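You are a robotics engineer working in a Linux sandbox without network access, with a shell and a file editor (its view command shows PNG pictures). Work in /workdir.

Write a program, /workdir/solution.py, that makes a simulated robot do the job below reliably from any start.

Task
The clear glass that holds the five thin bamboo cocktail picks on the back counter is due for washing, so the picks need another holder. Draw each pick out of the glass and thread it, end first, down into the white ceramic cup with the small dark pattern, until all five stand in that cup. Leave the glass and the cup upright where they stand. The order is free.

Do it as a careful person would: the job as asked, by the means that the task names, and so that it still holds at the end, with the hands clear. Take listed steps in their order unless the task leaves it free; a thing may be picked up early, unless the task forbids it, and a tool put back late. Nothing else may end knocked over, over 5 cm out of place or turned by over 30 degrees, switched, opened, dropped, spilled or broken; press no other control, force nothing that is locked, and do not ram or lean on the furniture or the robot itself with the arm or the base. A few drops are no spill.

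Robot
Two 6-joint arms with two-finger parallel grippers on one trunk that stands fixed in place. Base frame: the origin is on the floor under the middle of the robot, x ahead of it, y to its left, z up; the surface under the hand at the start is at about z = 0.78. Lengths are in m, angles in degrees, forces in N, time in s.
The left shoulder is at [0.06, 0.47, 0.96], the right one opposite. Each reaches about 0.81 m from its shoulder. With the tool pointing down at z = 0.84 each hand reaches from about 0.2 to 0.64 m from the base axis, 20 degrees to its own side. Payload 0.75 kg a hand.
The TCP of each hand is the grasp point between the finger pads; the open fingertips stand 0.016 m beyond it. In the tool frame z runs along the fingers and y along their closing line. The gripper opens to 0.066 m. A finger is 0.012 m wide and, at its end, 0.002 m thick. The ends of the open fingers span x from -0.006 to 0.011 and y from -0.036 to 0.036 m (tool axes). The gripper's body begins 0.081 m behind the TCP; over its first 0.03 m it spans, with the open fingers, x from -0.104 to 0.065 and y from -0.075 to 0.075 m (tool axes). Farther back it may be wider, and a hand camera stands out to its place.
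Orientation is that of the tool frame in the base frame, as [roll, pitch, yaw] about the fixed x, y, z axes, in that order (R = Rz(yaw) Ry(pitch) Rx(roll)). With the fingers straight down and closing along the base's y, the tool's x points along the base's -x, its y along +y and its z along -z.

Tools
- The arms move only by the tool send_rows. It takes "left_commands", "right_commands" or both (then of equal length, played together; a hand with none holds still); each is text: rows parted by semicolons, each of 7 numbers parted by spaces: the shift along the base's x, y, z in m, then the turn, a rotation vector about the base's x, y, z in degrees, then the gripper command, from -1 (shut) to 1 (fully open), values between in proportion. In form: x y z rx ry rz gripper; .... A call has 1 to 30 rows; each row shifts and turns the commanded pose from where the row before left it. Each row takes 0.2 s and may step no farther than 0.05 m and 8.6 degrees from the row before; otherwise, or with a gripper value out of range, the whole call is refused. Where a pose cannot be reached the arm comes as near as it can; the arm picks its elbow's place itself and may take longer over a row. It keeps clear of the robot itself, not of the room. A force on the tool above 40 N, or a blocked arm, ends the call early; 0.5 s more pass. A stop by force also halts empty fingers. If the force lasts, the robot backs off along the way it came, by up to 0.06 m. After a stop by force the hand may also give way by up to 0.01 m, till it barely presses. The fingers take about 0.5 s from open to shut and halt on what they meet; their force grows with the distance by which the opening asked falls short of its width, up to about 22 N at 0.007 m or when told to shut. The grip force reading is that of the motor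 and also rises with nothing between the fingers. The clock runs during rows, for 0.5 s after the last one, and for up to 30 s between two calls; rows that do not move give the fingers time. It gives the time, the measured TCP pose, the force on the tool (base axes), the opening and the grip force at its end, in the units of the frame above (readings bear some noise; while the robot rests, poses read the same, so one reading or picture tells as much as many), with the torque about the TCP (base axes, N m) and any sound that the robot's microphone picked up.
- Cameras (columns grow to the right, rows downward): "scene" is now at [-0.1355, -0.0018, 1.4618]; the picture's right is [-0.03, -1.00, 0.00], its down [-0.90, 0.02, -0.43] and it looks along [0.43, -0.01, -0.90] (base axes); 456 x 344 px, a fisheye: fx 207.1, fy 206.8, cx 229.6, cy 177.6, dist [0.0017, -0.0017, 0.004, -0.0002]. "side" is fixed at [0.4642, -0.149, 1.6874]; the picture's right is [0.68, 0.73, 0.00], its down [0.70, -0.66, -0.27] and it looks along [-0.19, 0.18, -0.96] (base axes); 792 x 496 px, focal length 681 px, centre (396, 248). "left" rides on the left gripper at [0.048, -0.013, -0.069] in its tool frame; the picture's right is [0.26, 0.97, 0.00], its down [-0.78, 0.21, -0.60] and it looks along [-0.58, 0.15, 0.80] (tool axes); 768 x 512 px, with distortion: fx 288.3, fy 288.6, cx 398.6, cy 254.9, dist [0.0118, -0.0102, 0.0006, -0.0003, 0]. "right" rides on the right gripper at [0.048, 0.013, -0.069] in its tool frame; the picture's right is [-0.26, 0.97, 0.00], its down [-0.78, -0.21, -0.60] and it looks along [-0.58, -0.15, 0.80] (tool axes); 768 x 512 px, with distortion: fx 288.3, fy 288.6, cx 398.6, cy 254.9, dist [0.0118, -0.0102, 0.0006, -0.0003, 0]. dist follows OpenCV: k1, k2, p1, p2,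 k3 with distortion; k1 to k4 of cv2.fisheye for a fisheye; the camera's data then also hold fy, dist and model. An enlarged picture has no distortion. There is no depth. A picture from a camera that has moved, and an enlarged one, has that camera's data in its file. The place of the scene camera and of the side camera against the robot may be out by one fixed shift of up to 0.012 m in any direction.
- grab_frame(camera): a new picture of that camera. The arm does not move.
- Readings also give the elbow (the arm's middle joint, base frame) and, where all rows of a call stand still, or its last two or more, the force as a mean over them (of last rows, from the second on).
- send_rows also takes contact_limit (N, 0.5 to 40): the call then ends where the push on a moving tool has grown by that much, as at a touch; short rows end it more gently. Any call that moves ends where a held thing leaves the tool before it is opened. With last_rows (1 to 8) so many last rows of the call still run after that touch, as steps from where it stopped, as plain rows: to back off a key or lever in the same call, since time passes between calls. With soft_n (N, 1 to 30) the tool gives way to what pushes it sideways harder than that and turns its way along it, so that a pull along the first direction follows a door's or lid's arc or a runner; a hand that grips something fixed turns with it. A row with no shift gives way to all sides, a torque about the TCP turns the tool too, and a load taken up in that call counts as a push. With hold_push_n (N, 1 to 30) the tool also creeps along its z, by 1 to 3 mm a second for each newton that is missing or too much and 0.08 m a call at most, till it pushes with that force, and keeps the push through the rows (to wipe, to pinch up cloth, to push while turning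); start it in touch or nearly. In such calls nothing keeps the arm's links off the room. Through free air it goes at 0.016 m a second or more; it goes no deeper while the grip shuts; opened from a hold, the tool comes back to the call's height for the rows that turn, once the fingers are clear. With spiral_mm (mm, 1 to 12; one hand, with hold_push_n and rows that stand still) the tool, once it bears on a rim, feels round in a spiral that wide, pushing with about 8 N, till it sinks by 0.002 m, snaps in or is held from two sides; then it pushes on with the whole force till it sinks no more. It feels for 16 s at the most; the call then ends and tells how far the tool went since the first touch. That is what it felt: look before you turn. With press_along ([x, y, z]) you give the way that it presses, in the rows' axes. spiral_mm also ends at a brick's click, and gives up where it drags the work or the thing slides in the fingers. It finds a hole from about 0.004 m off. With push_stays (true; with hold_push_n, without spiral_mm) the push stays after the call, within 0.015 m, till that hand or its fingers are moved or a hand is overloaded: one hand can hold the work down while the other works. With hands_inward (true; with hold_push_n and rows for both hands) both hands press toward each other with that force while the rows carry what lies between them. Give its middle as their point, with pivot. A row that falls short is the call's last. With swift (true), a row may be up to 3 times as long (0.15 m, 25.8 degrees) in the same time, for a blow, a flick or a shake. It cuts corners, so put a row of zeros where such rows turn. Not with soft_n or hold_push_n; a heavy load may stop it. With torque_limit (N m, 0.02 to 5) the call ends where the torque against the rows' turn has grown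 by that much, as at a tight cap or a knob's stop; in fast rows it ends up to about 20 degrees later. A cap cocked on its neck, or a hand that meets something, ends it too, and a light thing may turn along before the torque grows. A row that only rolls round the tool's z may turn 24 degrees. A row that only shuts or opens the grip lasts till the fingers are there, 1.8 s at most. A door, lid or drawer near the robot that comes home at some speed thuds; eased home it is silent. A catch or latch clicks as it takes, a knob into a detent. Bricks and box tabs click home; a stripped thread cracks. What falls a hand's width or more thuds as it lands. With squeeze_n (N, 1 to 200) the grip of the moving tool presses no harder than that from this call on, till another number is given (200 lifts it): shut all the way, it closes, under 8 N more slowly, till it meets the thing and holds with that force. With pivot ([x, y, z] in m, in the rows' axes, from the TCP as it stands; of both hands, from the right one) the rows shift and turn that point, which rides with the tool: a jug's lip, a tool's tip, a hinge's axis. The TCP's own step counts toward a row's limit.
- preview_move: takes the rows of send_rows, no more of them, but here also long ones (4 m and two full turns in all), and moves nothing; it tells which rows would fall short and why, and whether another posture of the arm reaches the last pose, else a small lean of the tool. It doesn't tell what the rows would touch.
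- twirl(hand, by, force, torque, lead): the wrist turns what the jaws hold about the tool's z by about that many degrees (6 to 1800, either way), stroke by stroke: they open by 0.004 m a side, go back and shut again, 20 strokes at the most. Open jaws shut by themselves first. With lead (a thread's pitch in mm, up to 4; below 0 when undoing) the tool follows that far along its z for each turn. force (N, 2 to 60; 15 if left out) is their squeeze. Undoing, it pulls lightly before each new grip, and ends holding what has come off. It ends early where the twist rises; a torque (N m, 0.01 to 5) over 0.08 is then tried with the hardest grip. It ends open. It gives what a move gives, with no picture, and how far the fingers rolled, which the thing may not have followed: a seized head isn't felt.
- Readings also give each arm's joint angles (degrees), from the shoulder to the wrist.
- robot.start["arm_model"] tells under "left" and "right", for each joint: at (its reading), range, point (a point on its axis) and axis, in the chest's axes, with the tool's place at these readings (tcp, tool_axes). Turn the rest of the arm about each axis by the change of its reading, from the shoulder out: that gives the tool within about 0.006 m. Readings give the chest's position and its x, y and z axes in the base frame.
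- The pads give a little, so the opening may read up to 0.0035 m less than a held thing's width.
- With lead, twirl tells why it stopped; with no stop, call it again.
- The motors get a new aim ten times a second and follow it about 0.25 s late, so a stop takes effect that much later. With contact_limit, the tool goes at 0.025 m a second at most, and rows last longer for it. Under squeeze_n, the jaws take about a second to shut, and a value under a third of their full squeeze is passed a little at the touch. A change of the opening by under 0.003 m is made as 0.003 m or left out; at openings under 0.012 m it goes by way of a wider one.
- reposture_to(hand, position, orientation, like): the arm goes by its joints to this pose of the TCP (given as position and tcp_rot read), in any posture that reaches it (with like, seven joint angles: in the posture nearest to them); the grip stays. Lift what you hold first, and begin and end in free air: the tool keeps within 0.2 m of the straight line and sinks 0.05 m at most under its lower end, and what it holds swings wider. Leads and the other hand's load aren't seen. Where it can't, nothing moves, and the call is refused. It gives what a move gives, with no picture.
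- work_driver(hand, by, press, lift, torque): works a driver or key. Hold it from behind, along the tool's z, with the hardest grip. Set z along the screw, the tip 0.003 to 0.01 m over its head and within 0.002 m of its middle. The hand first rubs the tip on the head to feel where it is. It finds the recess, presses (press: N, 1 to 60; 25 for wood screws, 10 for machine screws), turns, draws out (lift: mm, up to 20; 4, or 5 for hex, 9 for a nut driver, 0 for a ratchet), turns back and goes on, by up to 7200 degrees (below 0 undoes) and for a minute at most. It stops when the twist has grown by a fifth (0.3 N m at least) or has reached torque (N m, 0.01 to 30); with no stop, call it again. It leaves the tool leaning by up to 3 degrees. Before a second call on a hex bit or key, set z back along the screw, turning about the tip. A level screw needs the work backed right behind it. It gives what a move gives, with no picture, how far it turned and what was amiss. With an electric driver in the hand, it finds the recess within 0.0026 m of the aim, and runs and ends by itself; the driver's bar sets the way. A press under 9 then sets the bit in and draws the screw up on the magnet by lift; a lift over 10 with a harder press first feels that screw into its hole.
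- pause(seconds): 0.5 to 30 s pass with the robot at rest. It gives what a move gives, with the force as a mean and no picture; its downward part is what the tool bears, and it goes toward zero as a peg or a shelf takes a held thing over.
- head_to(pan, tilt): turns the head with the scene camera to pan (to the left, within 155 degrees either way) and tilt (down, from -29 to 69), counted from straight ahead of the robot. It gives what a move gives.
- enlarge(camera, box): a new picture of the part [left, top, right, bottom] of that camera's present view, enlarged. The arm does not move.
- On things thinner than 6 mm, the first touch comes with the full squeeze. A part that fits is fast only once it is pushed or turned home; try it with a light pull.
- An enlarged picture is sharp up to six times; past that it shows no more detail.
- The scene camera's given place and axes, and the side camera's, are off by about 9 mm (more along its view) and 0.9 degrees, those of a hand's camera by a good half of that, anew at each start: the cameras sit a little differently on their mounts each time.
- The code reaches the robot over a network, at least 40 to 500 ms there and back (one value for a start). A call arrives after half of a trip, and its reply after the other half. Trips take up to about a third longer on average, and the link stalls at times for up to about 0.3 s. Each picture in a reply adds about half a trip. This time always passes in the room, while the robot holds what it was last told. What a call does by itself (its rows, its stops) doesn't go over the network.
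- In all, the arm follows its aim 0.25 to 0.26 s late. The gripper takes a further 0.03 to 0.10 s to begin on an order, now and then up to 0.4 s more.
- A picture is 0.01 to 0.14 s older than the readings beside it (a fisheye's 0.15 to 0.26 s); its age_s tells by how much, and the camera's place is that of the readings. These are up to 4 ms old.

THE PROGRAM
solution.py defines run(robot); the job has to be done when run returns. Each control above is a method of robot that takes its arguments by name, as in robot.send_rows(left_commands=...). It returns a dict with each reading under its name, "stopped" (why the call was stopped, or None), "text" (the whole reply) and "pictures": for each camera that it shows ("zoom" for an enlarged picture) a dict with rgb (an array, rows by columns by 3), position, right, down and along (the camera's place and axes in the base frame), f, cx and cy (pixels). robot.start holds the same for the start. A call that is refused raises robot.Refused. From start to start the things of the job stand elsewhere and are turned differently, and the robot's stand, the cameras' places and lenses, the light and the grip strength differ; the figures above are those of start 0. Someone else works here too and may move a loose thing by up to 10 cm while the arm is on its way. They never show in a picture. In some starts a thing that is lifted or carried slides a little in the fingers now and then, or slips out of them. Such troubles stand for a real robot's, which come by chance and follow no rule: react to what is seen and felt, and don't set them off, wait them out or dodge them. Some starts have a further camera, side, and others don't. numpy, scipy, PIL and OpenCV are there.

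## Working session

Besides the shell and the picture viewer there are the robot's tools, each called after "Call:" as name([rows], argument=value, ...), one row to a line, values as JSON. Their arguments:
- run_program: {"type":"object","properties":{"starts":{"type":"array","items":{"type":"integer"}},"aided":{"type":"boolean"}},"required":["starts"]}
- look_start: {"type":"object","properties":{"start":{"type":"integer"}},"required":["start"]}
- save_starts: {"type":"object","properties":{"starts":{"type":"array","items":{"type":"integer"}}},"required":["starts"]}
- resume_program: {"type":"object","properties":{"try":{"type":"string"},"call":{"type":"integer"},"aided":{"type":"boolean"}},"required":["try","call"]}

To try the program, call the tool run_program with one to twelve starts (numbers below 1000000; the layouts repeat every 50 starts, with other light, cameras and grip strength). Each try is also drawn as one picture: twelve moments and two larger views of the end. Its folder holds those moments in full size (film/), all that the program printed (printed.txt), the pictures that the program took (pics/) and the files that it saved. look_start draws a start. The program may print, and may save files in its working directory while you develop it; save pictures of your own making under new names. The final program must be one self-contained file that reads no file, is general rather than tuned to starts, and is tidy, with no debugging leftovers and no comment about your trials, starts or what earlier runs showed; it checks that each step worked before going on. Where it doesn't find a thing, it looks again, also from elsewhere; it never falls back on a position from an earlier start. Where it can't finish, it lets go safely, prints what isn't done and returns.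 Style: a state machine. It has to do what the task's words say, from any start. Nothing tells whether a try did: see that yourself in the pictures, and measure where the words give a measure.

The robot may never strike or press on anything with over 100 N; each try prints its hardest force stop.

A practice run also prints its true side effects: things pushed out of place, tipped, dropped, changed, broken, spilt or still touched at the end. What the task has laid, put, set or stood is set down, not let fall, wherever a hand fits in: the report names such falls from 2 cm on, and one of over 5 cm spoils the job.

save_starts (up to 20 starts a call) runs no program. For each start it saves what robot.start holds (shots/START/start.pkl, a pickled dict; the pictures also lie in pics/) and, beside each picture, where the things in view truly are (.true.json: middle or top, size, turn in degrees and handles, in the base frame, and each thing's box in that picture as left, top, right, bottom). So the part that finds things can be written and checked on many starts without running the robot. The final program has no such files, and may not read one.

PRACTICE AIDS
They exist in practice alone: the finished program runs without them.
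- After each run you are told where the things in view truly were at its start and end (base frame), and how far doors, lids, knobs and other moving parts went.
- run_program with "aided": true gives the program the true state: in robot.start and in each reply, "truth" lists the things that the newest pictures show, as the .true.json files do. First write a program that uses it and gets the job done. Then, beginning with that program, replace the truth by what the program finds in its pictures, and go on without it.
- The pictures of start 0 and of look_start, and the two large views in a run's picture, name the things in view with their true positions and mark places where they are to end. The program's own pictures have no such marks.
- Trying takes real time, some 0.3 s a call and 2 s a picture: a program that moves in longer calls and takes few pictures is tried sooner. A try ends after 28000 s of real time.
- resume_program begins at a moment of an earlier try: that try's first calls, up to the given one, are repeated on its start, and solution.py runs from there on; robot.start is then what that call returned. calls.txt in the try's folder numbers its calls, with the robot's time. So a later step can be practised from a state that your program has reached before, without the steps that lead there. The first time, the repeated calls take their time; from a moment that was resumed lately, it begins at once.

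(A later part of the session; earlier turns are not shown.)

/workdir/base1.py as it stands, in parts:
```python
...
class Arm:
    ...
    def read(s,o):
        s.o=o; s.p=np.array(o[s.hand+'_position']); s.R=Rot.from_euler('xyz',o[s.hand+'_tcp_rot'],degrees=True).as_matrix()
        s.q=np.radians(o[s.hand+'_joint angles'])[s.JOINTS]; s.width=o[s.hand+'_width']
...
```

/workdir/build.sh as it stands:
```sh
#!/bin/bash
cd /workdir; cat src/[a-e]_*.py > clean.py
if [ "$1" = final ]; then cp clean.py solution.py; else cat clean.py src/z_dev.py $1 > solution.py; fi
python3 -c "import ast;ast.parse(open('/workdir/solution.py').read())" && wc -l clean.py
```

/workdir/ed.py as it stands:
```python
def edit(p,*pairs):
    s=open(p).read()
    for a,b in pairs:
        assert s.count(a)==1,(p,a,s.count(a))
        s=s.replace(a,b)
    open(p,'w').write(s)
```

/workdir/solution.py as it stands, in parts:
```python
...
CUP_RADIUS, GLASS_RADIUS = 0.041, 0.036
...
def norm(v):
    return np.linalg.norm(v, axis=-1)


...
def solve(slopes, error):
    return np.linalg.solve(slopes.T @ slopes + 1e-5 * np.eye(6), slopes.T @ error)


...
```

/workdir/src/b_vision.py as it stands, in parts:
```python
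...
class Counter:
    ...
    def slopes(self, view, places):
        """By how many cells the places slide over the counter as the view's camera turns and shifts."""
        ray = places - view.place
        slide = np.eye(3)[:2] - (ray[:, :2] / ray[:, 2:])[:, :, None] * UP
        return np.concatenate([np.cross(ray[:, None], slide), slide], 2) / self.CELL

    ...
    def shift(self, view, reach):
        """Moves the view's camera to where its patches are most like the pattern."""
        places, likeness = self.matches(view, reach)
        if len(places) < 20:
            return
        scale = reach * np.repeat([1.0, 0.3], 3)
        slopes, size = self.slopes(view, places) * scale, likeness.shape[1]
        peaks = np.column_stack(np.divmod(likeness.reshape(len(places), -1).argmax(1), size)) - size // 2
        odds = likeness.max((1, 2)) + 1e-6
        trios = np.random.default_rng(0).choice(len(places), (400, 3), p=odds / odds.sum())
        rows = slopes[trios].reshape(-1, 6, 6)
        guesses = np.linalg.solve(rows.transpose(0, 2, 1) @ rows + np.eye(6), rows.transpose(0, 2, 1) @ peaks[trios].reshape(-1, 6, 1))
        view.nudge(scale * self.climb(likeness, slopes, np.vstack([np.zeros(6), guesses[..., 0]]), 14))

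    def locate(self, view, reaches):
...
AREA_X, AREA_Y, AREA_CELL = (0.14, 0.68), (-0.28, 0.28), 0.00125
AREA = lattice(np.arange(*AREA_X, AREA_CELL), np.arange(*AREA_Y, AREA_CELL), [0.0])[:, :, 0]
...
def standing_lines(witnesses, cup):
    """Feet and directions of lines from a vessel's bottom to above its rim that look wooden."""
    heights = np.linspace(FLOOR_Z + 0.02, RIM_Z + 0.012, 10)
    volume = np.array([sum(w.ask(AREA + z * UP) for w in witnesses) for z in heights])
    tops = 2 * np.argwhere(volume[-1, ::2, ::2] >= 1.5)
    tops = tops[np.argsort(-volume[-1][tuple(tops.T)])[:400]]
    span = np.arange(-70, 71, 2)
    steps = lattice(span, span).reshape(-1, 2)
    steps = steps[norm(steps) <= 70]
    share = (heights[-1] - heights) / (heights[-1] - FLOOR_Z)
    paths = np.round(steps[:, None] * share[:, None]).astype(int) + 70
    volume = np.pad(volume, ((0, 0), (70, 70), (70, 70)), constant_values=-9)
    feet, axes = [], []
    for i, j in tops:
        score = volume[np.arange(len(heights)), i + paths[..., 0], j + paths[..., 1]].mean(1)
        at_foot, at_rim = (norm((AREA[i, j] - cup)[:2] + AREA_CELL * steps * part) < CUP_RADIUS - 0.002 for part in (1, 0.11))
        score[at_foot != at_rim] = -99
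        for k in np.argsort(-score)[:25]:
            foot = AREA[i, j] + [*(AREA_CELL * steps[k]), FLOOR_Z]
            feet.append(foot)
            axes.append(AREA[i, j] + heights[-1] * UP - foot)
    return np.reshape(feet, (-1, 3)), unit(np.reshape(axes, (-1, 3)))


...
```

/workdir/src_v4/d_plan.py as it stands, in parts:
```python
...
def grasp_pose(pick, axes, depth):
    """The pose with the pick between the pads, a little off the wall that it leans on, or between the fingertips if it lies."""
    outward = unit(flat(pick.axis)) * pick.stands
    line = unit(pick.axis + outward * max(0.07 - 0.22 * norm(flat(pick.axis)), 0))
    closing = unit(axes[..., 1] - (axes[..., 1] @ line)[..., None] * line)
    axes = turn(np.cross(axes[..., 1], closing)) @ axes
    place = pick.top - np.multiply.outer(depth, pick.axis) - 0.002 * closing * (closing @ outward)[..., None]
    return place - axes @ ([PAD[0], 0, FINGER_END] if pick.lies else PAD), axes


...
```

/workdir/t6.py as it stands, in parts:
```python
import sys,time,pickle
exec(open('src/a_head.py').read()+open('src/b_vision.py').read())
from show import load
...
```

```bash
cd /workdir && ./build.sh final && (python3 -m pyflakes solution.py 2>&1 | head); awk 'length>125{print FILENAME": "FNR": "length}' solution.py; grep -n "open(\|pickle\|truth\|print(" solution.py; python3 - <<'E'
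import ast,re
src=open('/workdir/solution.py').read()
t=ast.parse(src)
names=set()
for n in ast.walk(t):
    if isinstance(n,(ast.FunctionDef,ast.ClassDef)): names.add(n.name)
    if isinstance(n,ast.Name) and isinstance(n.ctx,ast.Store) and n.id.isupper(): names.add(n.id)
    if isinstance(n,ast.Attribute) and isinstance(n.ctx,ast.Store): names.add(n.attr)
for k in sorted(names):
    c=len(re.findall(r'\b'+re.escape(k)+r'\b',src))
    if c<2: print('unused',k)
E
ls; ls runs 2>/dev/null | tail -3
```

```text
1148 clean.py
python3.13: No module named pyflakes
solution.py: 247: 135
solution.py: 428: 126
solution.py: 778: 128
1142:            print("Not done: %s." % self.trouble)
1144:            print("All %d picks stand in the cup." % PICKS)
after.py
an.py
base1.py
build.sh
clean.py
dig.py
ed.py
exp1.py
exp2.py
exp3.py
exp4.py
explib.py
fing.pkl
kin.py
mkreplay.py
mont.py
pics
prob.py
runs
shots
show.py
snap.py
solution.py
src
src_v1
src_v2
src_v3
src_v4
start0
summ.py
t1.py
t10.py
t11.py
t12.py
t13.py
t14.py
t15.py
t16.py
t17.py
t18.py
t19.py
t2.py
t20.py
t21.py
t22.py
t23.py
t24.py
t25.py
t26.py
t27.py
t28.py
t29.py
t3.py
t30.py
t31.py
t32.py
t33.py
t34.py
t35.py
t4.py
t5.py
t6.py
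t7.py
t8.py
t9.py
v
vis0.py
vis1.py
019_start69
019_start71
019_start73
```

```bash
cd /workdir && python3 - <<'E'
from ed import edit
edit('src/b_vision.py',
 ("""        rows = slopes[trios].reshape(-1, 6, 6)
        guesses = np.linalg.solve(rows.transpose(0, 2, 1) @ rows + np.eye(6), rows.transpose(0, 2, 1) @ peaks[trios].reshape(-1, 6, 1))
""","""        rows = slopes[trios].reshape(-1, 6, 6)
        columns = rows.transpose(0, 2, 1)
        guesses = np.linalg.solve(columns @ rows + np.eye(6), columns @ peaks[trios].reshape(-1, 6, 1))
"""),
 ("""        at_foot, at_rim = (norm((AREA[i, j] - cup)[:2] + AREA_CELL * steps * part) < CUP_RADIUS - 0.002 for part in (1, 0.11))
""","""        at_foot, at_rim = (norm((AREA[i, j] - cup)[:2] + AREA_CELL * steps * part) < CUP_RADIUS - 0.002
                           for part in (1, 0.11))
"""))
edit('src/d_plan.py',
 ('''"""The pose with the pick between the pads, a little off the wall that it leans on, or between the fingertips if it lies."""''',
  '''"""The pose with the pick between the pads, a little off its wall, or between the fingertips if it lies."""'''))
E
./build.sh final; awk 'length>125{print FILENAME": "FNR": "length}' solution.py; tail -3 solution.py; ls runs | cut -d_ -f2 | sort | uniq -c | sort -k2.6n | awk '{printf "%s(%s) ", $2,$1}'
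```

```text
1150 clean.py

def run(robot):
    Job(robot).run()
start11(1) start12(1) start13(1) start16(1) start17(1) start19(1) start20(1) start22(1) start27(1) start28(1) start29(1) start50(1) start52(1) start53(1) start54(1) start55(1) start57(1) start58(1) start59(1) start6(1) start60(1) start61(1) start62(1) start63(1) start64(1) start65(1) start66(1) start67(1) start68(1) start69(1) start71(1) start73(1) start76(1) start77(1) start9(1) start10(2) start15(2) start3(2) start4(2) start5(2) start51(2) start7(2) start8(2) start18(3) start2(3) start21(3) start1(4) start14(4) start24(4) start25(4) start26(4) start0(5) start23(8) 
```

Call:
run_program(starts=[1006,2009,3011,4012,5013,6016,7017,8019,9020,10022,11028,12029])

```text
start 1006: the program ran to its end; ended at 278 s after 145 calls; force stops 0; side effects: none; picture: runs/020_start1006/film.png
truly, at the start (base frame, m): bamboo pick middle [0.399, 0.01, 0.858], turned 116.0 degrees; patterned cup middle [0.441, 0.097, 0.832], turned -5.0 degrees; bamboo pick middle [0.421, 0.01, 0.858], turned 65.0 degrees; bamboo pick middle [0.435, -0.007, 0.858], turned 13.0 degrees; bamboo pick middle [0.43, -0.029, 0.858], turned -38.0 degrees; bamboo pick middle [0.41, -0.039, 0.858], turned -90.0 degrees; garnish jar middle [0.41, -0.218, 0.842], turned 60.0 degrees; water glass middle [0.41, -0.013, 0.833], turned -90.0 degrees; garnish jar middle [0.42, -0.345, 0.837], turned 80.0 degrees; syrup squeeze bottle middle [0.55, -0.282, 0.897], turned -90.0 degrees; garnish jar middle [0.43, -0.424, 0.835], turned -90.0 degrees
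truly, at the end (base frame, m): bamboo pick middle [0.462, 0.079, 0.857], turned 135.0 degrees; patterned cup middle [0.441, 0.097, 0.832], turned -5.0 degrees; bamboo pick middle [0.417, 0.083, 0.856], turned 134.0 degrees; bamboo pick middle [0.436, 0.123, 0.855], turned 33.0 degrees; bamboo pick middle [0.462, 0.115, 0.856], turned -40.0 degrees; bamboo pick middle [0.419, 0.114, 0.857], turned -44.0 degrees; garnish jar middle [0.42, -0.345, 0.837], turned 80.0 degrees; garnish jar middle [0.43, -0.424, 0.835], turned -90.0 degrees; garnish jar middle [0.41, -0.218, 0.842], turned 60.0 degrees; rolled towel middle [0.41, 0.5, 0.814], turned -76.0 degrees; garnish jar middle [0.422, -0.516, 0.83], turned 120.0 degrees; syrup squeeze bottle middle [0.55, -0.282, 0.897], turned -90.0 degrees; chopping board middle [0.42, 0.42, 0.786], turned -89.0 degrees; garnish jar middle [0.61, -0.424, 0.88], turned 160.0 degrees; garnish jar middle [0.41, -0.634, 0.822], turned 140.0 degrees; rocks glass middle [0.64, 0.395, 0.824], turned -90.0 degrees
All 5 picks stand in the cup.

start 2009: the program ran to its end; ended at 256 s after 145 calls; force stops 0; side effects: none; picture: runs/020_start2009/film.png
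truly, at the start (base frame, m): bamboo pick middle [0.399, 0.01, 0.858], turned 116.0 degrees; patterned cup middle [0.389, 0.097, 0.832], turned -165.0 degrees; bamboo pick middle [0.421, 0.01, 0.858], turned 65.0 degrees; bamboo pick middle [0.435, -0.007, 0.858], turned 13.0 degrees; bamboo pick middle [0.43, -0.029, 0.858], turned -38.0 degrees; bamboo pick middle [0.41, -0.039, 0.858], turned -90.0 degrees; water glass middle [0.41, -0.013, 0.833], turned -90.0 degrees; garnish jar middle [0.41, -0.218, 0.842], turned 60.0 degrees; garnish jar middle [0.42, -0.345, 0.837], turned 80.0 degrees; syrup squeeze bottle middle [0.55, -0.282, 0.897], turned -90.0 degrees; chopping board middle [0.42, 0.42, 0.786], turned -89.0 degrees; garnish jar middle [0.43, -0.424, 0.835], turned -90.0 degrees
truly, at the end (base frame, m): bamboo pick middle [0.409, 0.078, 0.857], turned 131.0 degrees; patterned cup middle [0.389, 0.097, 0.832], turned -165.0 degrees; bamboo pick middle [0.363, 0.087, 0.856], turned 131.0 degrees; bamboo pick middle [0.408, 0.119, 0.856], turned -47.0 degrees; bamboo pick middle [0.386, 0.07, 0.856], turned -48.0 degrees; bamboo pick middle [0.37, 0.118, 0.857], turned -49.0 degrees; garnish jar middle [0.42, -0.345, 0.837], turned 80.0 degrees; garnish jar middle [0.43, -0.424, 0.835], turned -90.0 degrees; garnish jar middle [0.41, -0.218, 0.842], turned 60.0 degrees; garnish jar middle [0.422, -0.516, 0.83], turned 120.0 degrees; rolled towel middle [0.41, 0.5, 0.814], turned -76.0 degrees; chopping board middle [0.42, 0.42, 0.786], turned -89.0 degrees; syrup squeeze bottle middle [0.55, -0.282, 0.897], turned -90.0 degrees; garnish jar middle [0.61, -0.424, 0.88], turned 160.0 degrees; garnish jar middle [0.41, -0.634, 0.822], turned 140.0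 degrees; rocks glass middle [0.64, 0.305, 0.824], turned -90.0 degrees
All 5 picks stand in the cup.

start 3011: the program ran to its end; ended at 273 s after 145 calls; force stops 0; side effects: none; picture: runs/020_start3011/film.png
truly, at the start (base frame, m): bamboo pick middle [0.349, -0.04, 0.858], turned 116.0 degrees; patterned cup middle [0.375, 0.045, 0.832], turned 43.0 degrees; bamboo pick middle [0.371, -0.04, 0.858], turned 65.0 degrees; bamboo pick middle [0.385, -0.057, 0.858], turned 13.0 degrees; bamboo pick middle [0.38, -0.079, 0.858], turned -38.0 degrees; bamboo pick middle [0.36, -0.089, 0.858], turned -90.0 degrees; water glass middle [0.36, -0.063, 0.833], turned -90.0 degrees; garnish jar middle [0.36, -0.268, 0.842], turned 60.0 degrees; syrup squeeze bottle middle [0.5, -0.332, 0.897], turned -90.0 degrees; garnish jar middle [0.37, -0.395, 0.837], turned 80.0 degrees; chopping board middle [0.37, 0.37, 0.786], turned -89.0 degrees; rocks glass middle [0.59, 0.255, 0.824], turned -90.0 degrees; rolled towel middle [0.36, 0.45, 0.814], turned -76.0 degrees
truly, at the end (base frame, m): bamboo pick middle [0.389, 0.021, 0.857], turned 128.0 degrees; patterned cup middle [0.375, 0.045, 0.832], turned 43.0 degrees; bamboo pick middle [0.349, 0.037, 0.857], turned 61.0 degrees; bamboo pick middle [0.349, 0.055, 0.857], turned 59.0 degrees; bamboo pick middle [0.365, 0.019, 0.856], turned -41.0 degrees; bamboo pick middle [0.39, 0.067, 0.854], turned -51.0 degrees; garnish jar middle [0.37, -0.395, 0.837], turned 80.0 degrees; garnish jar middle [0.36, -0.268, 0.842], turned 60.0 degrees; syrup squeeze bottle middle [0.5, -0.332, 0.897], turned -90.0 degrees; garnish jar middle [0.38, -0.474, 0.835], turned -90.0 degrees; rolled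 towel middle [0.36, 0.45, 0.814], turned -76.0 degrees; chopping board middle [0.37, 0.37, 0.786], turned -89.0 degrees; garnish jar middle [0.372, -0.566, 0.83], turned 120.0 degrees; garnish jar middle [0.56, -0.474, 0.88], turned 160.0 degrees; rocks glass middle [0.59, 0.345, 0.824], turned -90.0 degrees; rocks glass middle [0.59, 0.435, 0.824], turned -90.0 degrees
All 5 picks stand in the cup.

start 4012: the program ran to its end; ended at 272 s after 153 calls; force stops 0; side effects: none; picture: runs/020_start4012/film.png
truly, at the start (base frame, m): bamboo pick middle [0.399, -0.09, 0.858], turned 116.0 degrees; patterned cup middle [0.456, -0.008, 0.832], turned 98.0 degrees; bamboo pick middle [0.421, -0.09, 0.858], turned 65.0 degrees; bamboo pick middle [0.435, -0.107, 0.858], turned 13.0 degrees; bamboo pick middle [0.43, -0.129, 0.858], turned -38.0 degrees; bamboo pick middle [0.41, -0.139, 0.858], turned -90.0 degrees; water glass middle [0.41, -0.113, 0.833], turned -90.0 degrees; garnish jar middle [0.41, -0.318, 0.842], turned 60.0 degrees; garnish jar middle [0.42, -0.445, 0.837], turned 80.0 degrees; syrup squeeze bottle middle [0.55, -0.382, 0.897], turned -90.0 degrees; chopping board middle [0.42, 0.32, 0.786], turned -89.0 degrees; garnish jar middle [0.43, -0.524, 0.835], turned -90.0 degrees
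truly, at the end (base frame, m): bamboo pick middle [0.438, 0.011, 0.856], turned 128.0 degrees; patterned cup middle [0.456, -0.008, 0.832], turned 98.0 degrees; bamboo pick middle [0.438, -0.029, 0.857], turned 49.0 degrees; bamboo pick middle [0.479, -0.023, 0.856], turned 51.0 degrees; bamboo pick middle [0.43, -0.011, 0.856], turned -110.0 degrees; bamboo pick middle [0.464, -0.034, 0.856], turned -131.0 degrees; garnish jar middle [0.41, -0.318, 0.842], turned 60.0 degrees; garnish jar middle [0.42, -0.445, 0.837], turned 80.0 degrees; rolled towel middle [0.41, 0.4, 0.814], turned -76.0 degrees; syrup squeeze bottle middle [0.55, -0.382, 0.897], turned -90.0 degrees; garnish jar middle [0.43, -0.524, 0.835], turned -90.0 degrees; chopping board middle [0.42, 0.32, 0.786], turned -89.0 degrees; garnish jar middle [0.422, -0.616, 0.83], turned 120.0 degrees; water glass middle [0.41, -0.114, 0.833], turned -91.0 degrees; garnish jar middle [0.61, -0.524, 0.88], turned 160.0 degrees; rocks glass middle [0.64, 0.385, 0.824], turned -90.0 degrees
All 5 picks stand in the cup.

start 5013: the program ran to its end; ended at 274 s after 145 calls; force stops 0; side effects: none; picture: runs/020_start5013/film.png
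truly, at the start (base frame, m): bamboo pick middle [0.399, -0.04, 0.858], turned 116.0 degrees; patterned cup middle [0.385, 0.04, 0.832], turned -97.0 degrees; bamboo pick middle [0.421, -0.04, 0.858], turned 65.0 degrees; bamboo pick middle [0.435, -0.057, 0.858], turned 13.0 degrees; bamboo pick middle [0.43, -0.079, 0.858], turned -38.0 degrees; bamboo pick middle [0.41, -0.089, 0.858], turned -90.0 degrees; garnish jar middle [0.41, -0.268, 0.842], turned 60.0 degrees; garnish jar middle [0.42, -0.395, 0.837], turned 80.0 degrees; water glass middle [0.41, -0.063, 0.833], turned -90.0 degrees; syrup squeeze bottle middle [0.55, -0.332, 0.897], turned -90.0 degrees; garnish jar middle [0.43, -0.474, 0.835], turned -90.0 degrees; garnish jar middle [0.61, -0.474, 0.88], turned 160.0 degrees; garnish jar middle [0.422, -0.566, 0.83], turned 120.0 degrees; chopping board middle [0.42, 0.37, 0.786], turned -89.0 degrees
truly, at the end (base frame, m): bamboo pick middle [0.398, 0.016, 0.856], turned 128.0 degrees; patterned cup middle [0.385, 0.04, 0.832], turned -97.0 degrees; bamboo pick middle [0.361, 0.026, 0.857], turned 60.0 degrees; bamboo pick middle [0.409, 0.026, 0.856], turned 49.0 degrees; bamboo pick middle [0.382, 0.013, 0.856], turned -133.0 degrees; bamboo pick middle [0.358, 0.052, 0.856], turned -112.0 degrees; garnish jar middle [0.42, -0.395, 0.837], turned 80.0 degrees; garnish jar middle [0.41, -0.268, 0.842], turned 60.0 degrees; garnish jar middle [0.43, -0.474, 0.835], turned -90.0 degrees; rolled towel middle [0.41, 0.45, 0.814], turned -76.0 degrees; chopping board middle [0.42, 0.37, 0.786], turned -89.0 degrees; syrup squeeze bottle middle [0.55, -0.332, 0.897], turned -90.0 degrees; garnish jar middle [0.422, -0.566, 0.83], turned 120.0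 degrees; garnish jar middle [0.61, -0.474, 0.88], turned 160.0 degrees; rocks glass middle [0.64, 0.345, 0.824], turned -90.0 degrees; rocks glass middle [0.64, 0.435, 0.824], turned -90.0 degrees
All 5 picks stand in the cup.

start 6016: the program ran to its end; ended at 276 s after 145 calls; force stops 0; side effects: none; picture: runs/020_start6016/film.png
truly, at the start (base frame, m): bamboo pick middle [0.449, 0.01, 0.858], turned 116.0 degrees; patterned cup middle [0.397, 0.096, 0.832], turned 101.0 degrees; bamboo pick middle [0.471, 0.01, 0.858], turned 65.0 degrees; bamboo pick middle [0.485, -0.007, 0.858], turned 13.0 degrees; bamboo pick middle [0.48, -0.029, 0.858], turned -38.0 degrees; bamboo pick middle [0.46, -0.039, 0.858], turned -90.0 degrees; garnish jar middle [0.46, -0.218, 0.842], turned 60.0 degrees; water glass middle [0.46, -0.013, 0.833], turned -90.0 degrees; garnish jar middle [0.47, -0.345, 0.837], turned 80.0 degrees; syrup squeeze bottle middle [0.6, -0.282, 0.897], turned -90.0 degrees; garnish jar middle [0.48, -0.424, 0.835], turned -90.0 degrees
truly, at the end (base frame, m): bamboo pick middle [0.417, 0.077, 0.856], turned 133.0 degrees; patterned cup middle [0.397, 0.096, 0.832], turned 101.0 degrees; bamboo pick middle [0.38, 0.119, 0.856], turned 26.0 degrees; bamboo pick middle [0.422, 0.097, 0.855], turned -37.0 degrees; bamboo pick middle [0.394, 0.07, 0.856], turned -95.0 degrees; bamboo pick middle [0.374, 0.078, 0.856], turned -48.0 degrees; garnish jar middle [0.47, -0.345, 0.837], turned 80.0 degrees; garnish jar middle [0.48, -0.424, 0.835], turned -90.0 degrees; garnish jar middle [0.46, -0.218, 0.842], turned 60.0 degrees; garnish jar middle [0.472, -0.516, 0.83], turned 120.0 degrees; rolled towel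 middle [0.46, 0.5, 0.814], turned -76.0 degrees; chopping board middle [0.47, 0.42, 0.786], turned -89.0 degrees; syrup squeeze bottle middle [0.6, -0.282, 0.897], turned -90.0 degrees; garnish jar middle [0.46, -0.634, 0.822], turned 140.0 degrees; garnish jar middle [0.66, -0.424, 0.88], turned 160.0 degrees
All 5 picks stand in the cup.

start 7017: the program ran to its end; ended at 270 s after 145 calls; force stops 0; side effects: none; picture: runs/020_start7017/film.png
truly, at the start (base frame, m): bamboo pick middle [0.399, -0.04, 0.858], turned 116.0 degrees; patterned cup middle [0.501, 0.039, 0.832], turned -87.0 degrees; bamboo pick middle [0.421, -0.04, 0.858], turned 65.0 degrees; bamboo pick middle [0.435, -0.057, 0.858], turned 13.0 degrees; bamboo pick middle [0.43, -0.079, 0.858], turned -38.0 degrees; bamboo pick middle [0.41, -0.089, 0.858], turned -90.0 degrees; garnish jar middle [0.41, -0.268, 0.842], turned 60.0 degrees; garnish jar middle [0.42, -0.395, 0.837], turned 80.0 degrees; syrup squeeze bottle middle [0.55, -0.332, 0.897], turned -90.0 degrees; water glass middle [0.41, -0.063, 0.833], turned -90.0 degrees; garnish jar middle [0.43, -0.474, 0.835], turned -90.0 degrees; garnish jar middle [0.61, -0.474, 0.88], turned 160.0 degrees; garnish jar middle [0.422, -0.566, 0.83], turned 120.0 degrees; chopping board middle [0.42, 0.37, 0.786], turned -89.0 degrees
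truly, at the end (base frame, m): bamboo pick middle [0.48, 0.056, 0.857], turned 137.0 degrees; patterned cup middle [0.501, 0.039, 0.832], turned -86.0 degrees; bamboo pick middle [0.476, 0.044, 0.854], turned 52.0 degrees; bamboo pick middle [0.505, 0.011, 0.856], turned 29.0 degrees; bamboo pick middle [0.502, 0.068, 0.857], turned -24.0 degrees; bamboo pick middle [0.527, 0.035, 0.856], turned -44.0 degrees; garnish jar middle [0.42, -0.395, 0.837], turned 80.0 degrees; garnish jar middle [0.41, -0.268, 0.842], turned 60.0 degrees; garnish jar middle [0.43, -0.474, 0.835], turned -90.0 degrees; rolled towel middle [0.41, 0.45, 0.814], turned -76.0 degrees; syrup squeeze bottle middle [0.55, -0.332, 0.897], turned -90.0 degrees; chopping board middle [0.42, 0.37, 0.786], turned -89.0 degrees; garnish jar middle [0.422, -0.566, 0.83], turned 120.0 degrees; garnish jar middle [0.61, -0.474, 0.88], turned 160.0 degrees; water glass middle [0.411, -0.063, 0.833], turned -89.0 degrees; rocks glass middle [0.64, 0.345, 0.824], turned -90.0 degrees
All 5 picks stand in the cup.

start 8019: the program ran to its end; ended at 263 s after 147 calls; force stops 0; side effects: none; picture: runs/020_start8019/film.png
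truly, at the start (base frame, m): bamboo pick middle [0.449, -0.09, 0.858], turned 116.0 degrees; patterned cup middle [0.503, -0.007, 0.832], turned 79.0 degrees; bamboo pick middle [0.471, -0.09, 0.858], turned 65.0 degrees; bamboo pick middle [0.485, -0.107, 0.858], turned 13.0 degrees; bamboo pick middle [0.48, -0.129, 0.858], turned -38.0 degrees; bamboo pick middle [0.46, -0.139, 0.858], turned -90.0 degrees; water glass middle [0.46, -0.113, 0.833], turned -90.0 degrees; garnish jar middle [0.46, -0.318, 0.842], turned 60.0 degrees; garnish jar middle [0.47, -0.445, 0.837], turned 80.0 degrees; syrup squeeze bottle middle [0.6, -0.382, 0.897], turned -90.0 degrees; chopping board middle [0.47, 0.32, 0.786], turned -89.0 degrees
truly, at the end (base frame, m): bamboo pick middle [0.498, 0.019, 0.857], turned 131.0 degrees; patterned cup middle [0.503, -0.007, 0.832], turned 79.0 degrees; bamboo pick middle [0.476, -0.008, 0.856], turned 49.0 degrees; bamboo pick middle [0.486, -0.028, 0.857], turned 47.0 degrees; bamboo pick middle [0.477, 0.004, 0.857], turned -46.0 degrees; bamboo pick middle [0.508, -0.034, 0.857], turned -135.0 degrees; garnish jar middle [0.46, -0.318, 0.842], turned 60.0 degrees; garnish jar middle [0.47, -0.445, 0.837], turned 80.0 degrees; rolled towel middle [0.46, 0.4, 0.814], turned -76.0 degrees; chopping board middle [0.47, 0.32, 0.786], turned -89.0 degrees; garnish jar middle [0.48, -0.524, 0.835], turned -90.0 degrees; syrup squeeze bottle middle [0.6, -0.382, 0.897], turned -90.0 degrees; water glass middle [0.46, -0.113, 0.833], turned -90.0 degrees; garnish jar middle [0.472, -0.616, 0.83], turned 120.0 degrees; garnish jar middle [0.66, -0.524, 0.88], turned 160.0 degrees; rocks glass middle [0.69, 0.385, 0.824], turned -90.0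 degrees
All 5 picks stand in the cup.

start 9020: the program ran to its end; ended at 265 s after 147 calls; force stops 0; side effects: none; picture: runs/020_start9020/film.png
truly, at the start (base frame, m): bamboo pick middle [0.399, -0.04, 0.858], turned 116.0 degrees; patterned cup middle [0.394, 0.03, 0.832], turned -180.0 degrees; bamboo pick middle [0.421, -0.04, 0.858], turned 65.0 degrees; bamboo pick middle [0.435, -0.057, 0.858], turned 13.0 degrees; bamboo pick middle [0.43, -0.079, 0.858], turned -38.0 degrees; bamboo pick middle [0.41, -0.089, 0.858], turned -90.0 degrees; garnish jar middle [0.41, -0.268, 0.842], turned 60.0 degrees; garnish jar middle [0.42, -0.395, 0.837], turned 80.0 degrees; syrup squeeze bottle middle [0.55, -0.332, 0.897], turned -90.0 degrees; water glass middle [0.41, -0.063, 0.833], turned -90.0 degrees; garnish jar middle [0.43, -0.474, 0.835], turned -90.0 degrees; garnish jar middle [0.61, -0.474, 0.88], turned 160.0 degrees; garnish jar middle [0.422, -0.566, 0.83], turned 120.0 degrees; chopping board middle [0.42, 0.37, 0.786], turned -89.0 degrees; herb liqueur bottle middle [0.75, -0.161, 0.888], turned -103.0 degrees
truly, at the end (base frame, m): bamboo pick middle [0.378, 0.05, 0.856], turned 125.0 degrees; patterned cup middle [0.394, 0.03, 0.832], turned -180.0 degrees; bamboo pick middle [0.42, 0.017, 0.856], turned 53.0 degrees; bamboo pick middle [0.4, 0.003, 0.857], turned 43.0 degrees; bamboo pick middle [0.367, 0.028, 0.856], turned -27.0 degrees; bamboo pick middle [0.377, 0.01, 0.856], turned -126.0 degrees; garnish jar middle [0.42, -0.395, 0.837], turned 80.0 degrees; garnish jar middle [0.41, -0.268, 0.842], turned 60.0 degrees; rolled towel middle [0.41, 0.45, 0.814], turned -76.0 degrees;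 garnish jar middle [0.43, -0.474, 0.835], turned -90.0 degrees; chopping board middle [0.42, 0.37, 0.786], turned -89.0 degrees; syrup squeeze bottle middle [0.55, -0.332, 0.897], turned -90.0 degrees; garnish jar middle [0.422, -0.566, 0.83], turned 120.0 degrees; garnish jar middle [0.61, -0.474, 0.88], turned 160.0 degrees; water glass middle [0.41, -0.063, 0.833], turned -90.0 degrees; rocks glass middle [0.64, 0.345, 0.824], turned -90.0 degrees
All 5 picks stand in the cup.

start 10022: the program ran to its end; ended at 278 s after 149 calls; force stops 0; side effects: none; picture: runs/020_start10022/film.png
truly, at the start (base frame, m): bamboo pick middle [0.349, -0.04, 0.858], turned 116.0 degrees; patterned cup middle [0.415, 0.055, 0.832], turned 91.0 degrees; bamboo pick middle [0.371, -0.04, 0.858], turned 65.0 degrees; bamboo pick middle [0.385, -0.057, 0.858], turned 13.0 degrees; bamboo pick middle [0.38, -0.079, 0.858], turned -38.0 degrees; bamboo pick middle [0.36, -0.089, 0.858], turned -90.0 degrees; garnish jar middle [0.36, -0.268, 0.842], turned 60.0 degrees; syrup squeeze bottle middle [0.5, -0.332, 0.897], turned -90.0 degrees; garnish jar middle [0.37, -0.395, 0.837], turned 80.0 degrees; water glass middle [0.36, -0.063, 0.833], turned -90.0 degrees; garnish jar middle [0.38, -0.474, 0.835], turned -90.0 degrees; garnish jar middle [0.56, -0.474, 0.88], turned 160.0 degrees; herb liqueur bottle middle [0.7, -0.161, 0.888], turned -103.0 degrees; chopping board middle [0.37, 0.37, 0.786], turned -89.0 degrees; gin bottle middle [0.72, -0.276, 0.908], turned -86.0 degrees; garnish jar middle [0.372, -0.566, 0.83], turned 120.0 degrees
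truly, at the end (base frame, m): bamboo pick middle [0.399, 0.075, 0.856], turned 130.0 degrees; patterned cup middle [0.415, 0.055, 0.832], turned 91.0 degrees; bamboo pick middle [0.399, 0.032, 0.856], turned 58.0 degrees; bamboo pick middle [0.443, 0.046, 0.856], turned 55.0 degrees; bamboo pick middle [0.387, 0.05, 0.856], turned -104.0 degrees; bamboo pick middle [0.429, 0.032, 0.856], turned -124.0 degrees; garnish jar middle [0.37, -0.395, 0.837], turned 80.0 degrees; garnish jar middle [0.36, -0.268, 0.842], turned 60.0 degrees; syrup squeeze bottle middle [0.5, -0.332, 0.897], turned -90.0 degrees; garnish jar middle [0.38, -0.474, 0.835], turned -90.0 degrees; rolled towel middle [0.36, 0.45, 0.814], turned -76.0 degrees; chopping board middle [0.37, 0.37, 0.786], turned -89.0 degrees; garnish jar middle [0.56, -0.474, 0.88], turned 160.0 degrees; garnish jar middle [0.372, -0.566, 0.83], turned 120.0 degrees; rocks glass middle [0.59, 0.345, 0.824], turned -90.0 degrees; rocks glass middle [0.59, 0.435, 0.824], turned -90.0 degrees
All 5 picks stand in the cup.

start 11028: the program ran to its end; ended at 340 s after 158 calls; force stops 0; side effects: none; picture: runs/020_start11028/film.png
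truly, at the start (base frame, m): bamboo pick middle [0.449, -0.04, 0.858], turned 116.0 degrees; patterned cup middle [0.497, 0.052, 0.832], turned -84.0 degrees; bamboo pick middle [0.471, -0.04, 0.858], turned 65.0 degrees; bamboo pick middle [0.485, -0.057, 0.858], turned 13.0 degrees; bamboo pick middle [0.48, -0.079, 0.858], turned -38.0 degrees; bamboo pick middle [0.46, -0.089, 0.858], turned -90.0 degrees; water glass middle [0.46, -0.063, 0.833], turned -90.0 degrees; garnish jar middle [0.46, -0.268, 0.842], turned 60.0 degrees; garnish jar middle [0.47, -0.395, 0.837], turned 80.0 degrees; chopping board middle [0.47, 0.37, 0.786], turned -89.0 degrees; syrup squeeze bottle middle [0.6, -0.332, 0.897], turned -90.0 degrees
truly, at the end (base frame, m): bamboo pick middle [0.481, 0.071, 0.855], turned 137.0 degrees; patterned cup middle [0.497, 0.052, 0.832], turned -84.0 degrees; bamboo pick middle [0.506, 0.028, 0.856], turned 62.0 degrees; bamboo pick middle [0.474, 0.062, 0.856], turned -86.0 degrees; bamboo pick middle [0.476, 0.035, 0.857], turned -92.0 degrees; bamboo pick middle [0.521, 0.063, 0.856], turned -6.0 degrees; garnish jar middle [0.47, -0.395, 0.837], turned 80.0 degrees; garnish jar middle [0.46, -0.268, 0.842], turned 60.0 degrees; garnish jar middle [0.48, -0.474, 0.835], turned -90.0 degrees; rolled towel middle [0.46, 0.45, 0.814], turned -76.0 degrees; chopping board middle [0.47, 0.37, 0.786], turned -89.0 degrees; garnish jar middle [0.472, -0.566, 0.83], turned 120.0 degrees; syrup squeeze bottle middle [0.6, -0.332, 0.897], turned -90.0 degrees; garnish jar middle [0.66, -0.474, 0.88], turned 160.0 degrees; water glass middle [0.46, -0.063, 0.833], turned -90.0 degrees; garnish jar middle [0.46, -0.684, 0.822], turned 140.0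 degrees
All 5 picks stand in the cup.

start 12029: the program ran to its end; ended at 271 s after 147 calls; force stops 0; side effects: none; picture: runs/020_start12029/film.png
truly, at the start (base frame, m): bamboo pick middle [0.399, -0.04, 0.858], turned 116.0 degrees; patterned cup middle [0.404, 0.032, 0.832], turned 85.0 degrees; bamboo pick middle [0.421, -0.04, 0.858], turned 65.0 degrees; bamboo pick middle [0.435, -0.057, 0.858], turned 13.0 degrees; bamboo pick middle [0.43, -0.079, 0.858], turned -38.0 degrees; bamboo pick middle [0.41, -0.089, 0.858], turned -90.0 degrees; garnish jar middle [0.41, -0.268, 0.842], turned 60.0 degrees; water glass middle [0.41, -0.063, 0.833], turned -90.0 degrees; garnish jar middle [0.42, -0.395, 0.837], turned 80.0 degrees; syrup squeeze bottle middle [0.55, -0.332, 0.897], turned -90.0 degrees; chopping board middle [0.42, 0.37, 0.786], turned -89.0 degrees; garnish jar middle [0.43, -0.474, 0.835], turned -90.0 degrees
truly, at the end (base frame, m): bamboo pick middle [0.39, 0.056, 0.856], turned 132.0 degrees; patterned cup middle [0.404, 0.032, 0.832], turned 85.0 degrees; bamboo pick middle [0.386, 0.012, 0.856], turned 56.0 degrees; bamboo pick middle [0.377, 0.029, 0.856], turned 61.0 degrees; bamboo pick middle [0.431, 0.038, 0.856], turned -45.0 degrees; bamboo pick middle [0.424, 0.01, 0.856], turned -138.0 degrees; garnish jar middle [0.42, -0.395, 0.837], turned 80.0 degrees; garnish jar middle [0.41, -0.268, 0.842], turned 60.0 degrees; garnish jar middle [0.43, -0.474, 0.835], turned -90.0 degrees; rolled towel middle [0.41, 0.45, 0.814], turned -76.0 degrees; chopping board middle [0.42, 0.37, 0.786], turned -89.0 degrees; syrup squeeze bottle middle [0.55, -0.332, 0.897], turned -90.0 degrees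; garnish jar middle [0.422, -0.566, 0.83], turned 120.0 degrees; garnish jar middle [0.61, -0.474, 0.88], turned 160.0 degrees; water glass middle [0.411, -0.063, 0.833], turned -90.0 degrees; rocks glass middle [0.64, 0.345, 0.824], turned -90.0 degrees
All 5 picks stand in the cup.
```

View /workdir/runs/020_start11028/film.png

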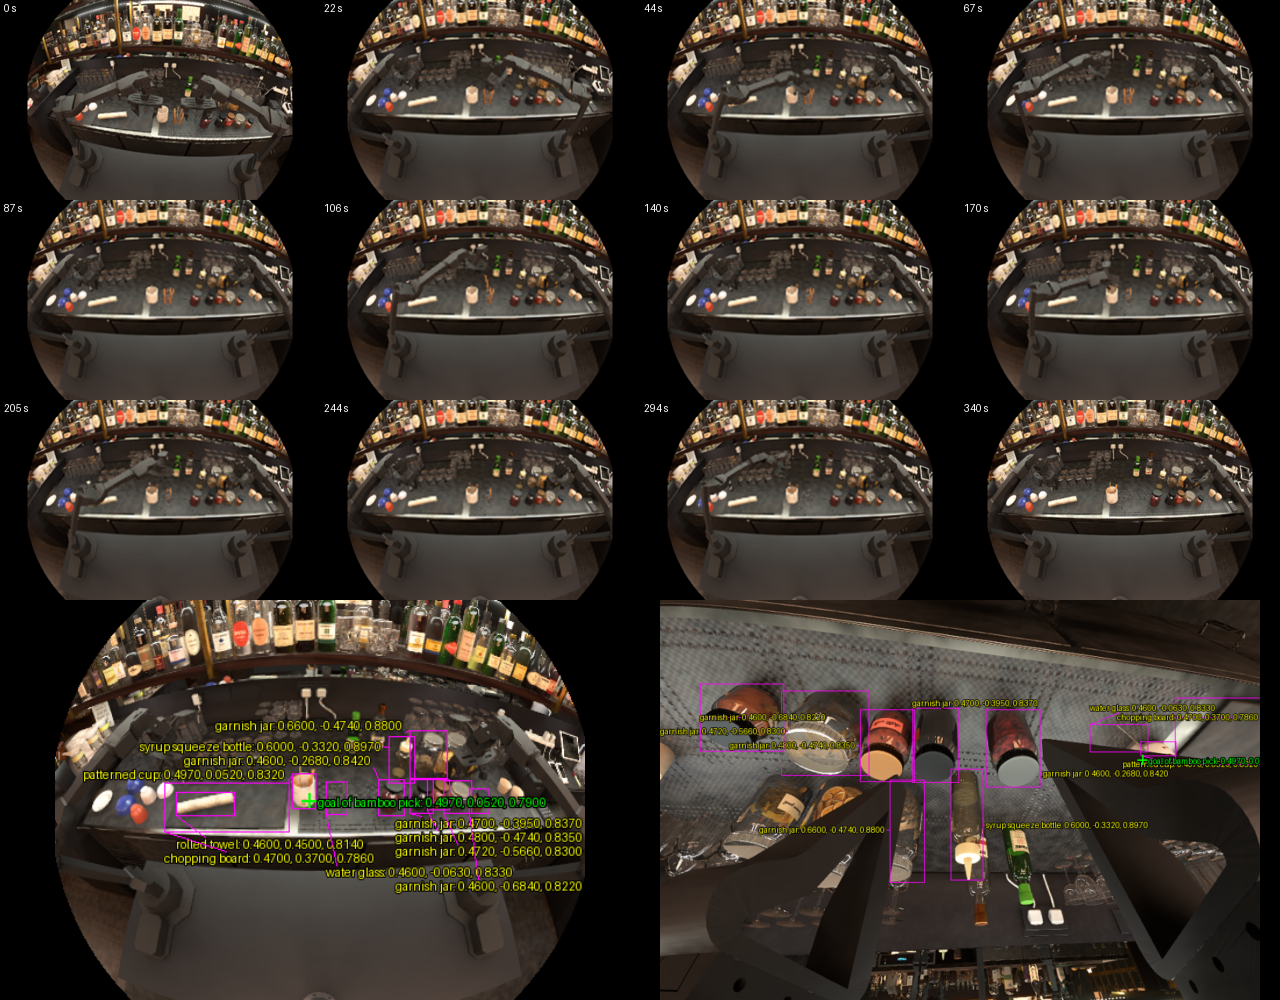

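```bash
cd /workdir && cut -c1-110 runs/020_start11028/calls.txt | awk '{printf "%s %s %s %s %s | ", $1,$2,$3,$4,$5; if (NR%4==0) print ""}' | head -60; head -3 runs/020_start11028/calls.txt | cut -c1-300
```

```text
1 1.4 s head_to  | 2 3.9 s send_rows  | 3 6.4 s send_rows  | 4 6.8 s enlarge  | 
5 10.8 s send_rows  | 6 11.2 s grab_frame  | 7 14.4 s send_rows  | 8 14.8 s grab_frame  | 
9 19.1 s send_rows  | 10 21.8 s send_rows  | 11 22.2 s grab_frame  | 12 25.4 s send_rows  | 
13 25.8 s grab_frame  | 14 30.2 s send_rows  | 15 31.4 s enlarge  | 16 38.8 s send_rows  | 
17 41.4 s send_rows  | 18 41.7 s grab_frame  | 19 44.4 s send_rows  | 20 44.8 s grab_frame  | 
21 47.7 s send_rows  | 22 51.2 s send_rows  | 23 53.4 s send_rows  | 24 53.7 s grab_frame  | 
25 54.9 s enlarge  | 26 59.3 s send_rows  | 27 61.0 s send_rows  | 28 61.4 s enlarge  | 
29 64.3 s send_rows  | 30 66.6 s send_rows  | 31 68.3 s send_rows  | 32 68.7 s grab_frame  | 
33 71.7 s send_rows  | 34 72.1 s grab_frame  | 35 76.1 s send_rows  | 36 78.8 s send_rows  | 
37 79.2 s grab_frame  | 38 82.2 s send_rows  | 39 82.5 s grab_frame  | 40 86.8 s send_rows  | 
41 87.2 s enlarge  | 42 93.5 s send_rows  | 43 96.0 s send_rows  | 44 96.4 s grab_frame  | 
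45 99.1 s send_rows  | 46 99.5 s grab_frame  | 47 102.2 s send_rows  | 48 105.7 s send_rows  | 
49 107.8 s send_rows  | 50 108.2 s grab_frame  | 51 109.2 s enlarge  | 52 113.9 s send_rows  | 
53 115.8 s send_rows  | 54 116.2 s enlarge  | 55 118.9 s send_rows  | 56 121.4 s send_rows  | 
57 122.9 s send_rows  | 58 123.3 s grab_frame  | 59 126.0 s send_rows  | 60 126.4 s grab_frame  | 
61 130.1 s send_rows  | 62 132.8 s send_rows  | 63 133.2 s grab_frame  | 64 135.9 s send_rows  | 
65 136.3 s grab_frame  | 66 140.3 s send_rows  | 67 140.7 s enlarge  | 68 147.6 s send_rows  | 
69 150.1 s send_rows  | 70 150.5 s grab_frame  | 71 153.2 s send_rows  | 72 153.6 s grab_frame  | 
73 156.6 s send_rows  | 74 160.2 s send_rows  | 75 164.2 s send_rows  | 76 164.6 s grab_frame  | 
77 165.4 s enlarge  | 78 170.1 s send_rows  | 79 171.8 s send_rows  | 80 172.2 s enlarge  | 
81 175.0 s send_rows  | 82 177.5 s send_rows  | 83 180.4 s send_rows  | 84 180.8 s grab_frame  | 
85 183.6 s send_rows  | 86 184.0 s grab_frame  | 87 187.8 s send_rows  | 88 190.6 s send_rows  | 
89 190.9 s grab_frame  | 90 193.8 s send_rows  | 91 194.2 s grab_frame  | 92 198.4 s send_rows  | 
93 198.8 s enlarge  | 94 205.4 s send_rows  | 95 207.9 s send_rows  | 96 208.4 s grab_frame  | 
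97 211.0 s send_rows  | 98 211.4 s grab_frame  | 99 214.3 s send_rows  | 100 217.8 s send_rows  | 
101 220.9 s send_rows  | 102 221.3 s grab_frame  | 103 222.3 s enlarge  | 104 226.7 s send_rows  | 
105 228.4 s send_rows  | 106 228.8 s enlarge  | 107 231.6 s send_rows  | 108 234.2 s send_rows  | 
109 236.5 s send_rows  | 110 236.8 s grab_frame  | 111 239.7 s send_rows  | 112 240.1 s grab_frame  | 
113 244.1 s send_rows  | 114 246.8 s send_rows  | 115 247.2 s grab_frame  | 116 250.0 s send_rows  | 
117 250.4 s grab_frame  | 118 254.6 s send_rows  | 119 255.0 s enlarge  | 120 262.1 s send_rows  | 
121 264.6 s send_rows  | 122 265.0 s grab_frame  | 123 267.8 s send_rows  | 124 268.2 s grab_frame  | 
125 270.7 s send_rows  | 126 271.1 s grab_frame  | 127 274.5 s send_rows  | 128 278.0 s send_rows  | 
129 280.7 s send_rows  | 130 281.1 s grab_frame  | 131 282.0 s enlarge  | 132 286.3 s send_rows  | 
133 287.8 s send_rows  | 134 288.2 s enlarge  | 135 291.2 s send_rows  | 136 293.7 s send_rows  | 
137 296.4 s send_rows  | 138 296.8 s grab_frame  | 139 299.6 s send_rows  | 140 300.0 s grab_frame  | 
141 303.9 s send_rows  | 142 306.7 s send_rows  | 143 307.1 s grab_frame  | 144 309.8 s send_rows  | 
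145 310.2 s grab_frame  | 146 314.2 s send_rows  | 147 314.6 s enlarge  | 148 321.9 s send_rows  | 
149 322.3 s grab_frame  | 150 325.2 s send_rows  | 151 325.6 s grab_frame  | 152 329.3 s send_rows  | 
153 332.0 s send_rows  | 154 332.4 s grab_frame  | 155 335.2 s send_rows  | 156 335.6 s grab_frame  | 
157 339.6 s send_rows  | 158 340.0 s enlarge  | 1 1.4 s head_to
2 3.9 s send_rows
3 6.4 s send_rows
```

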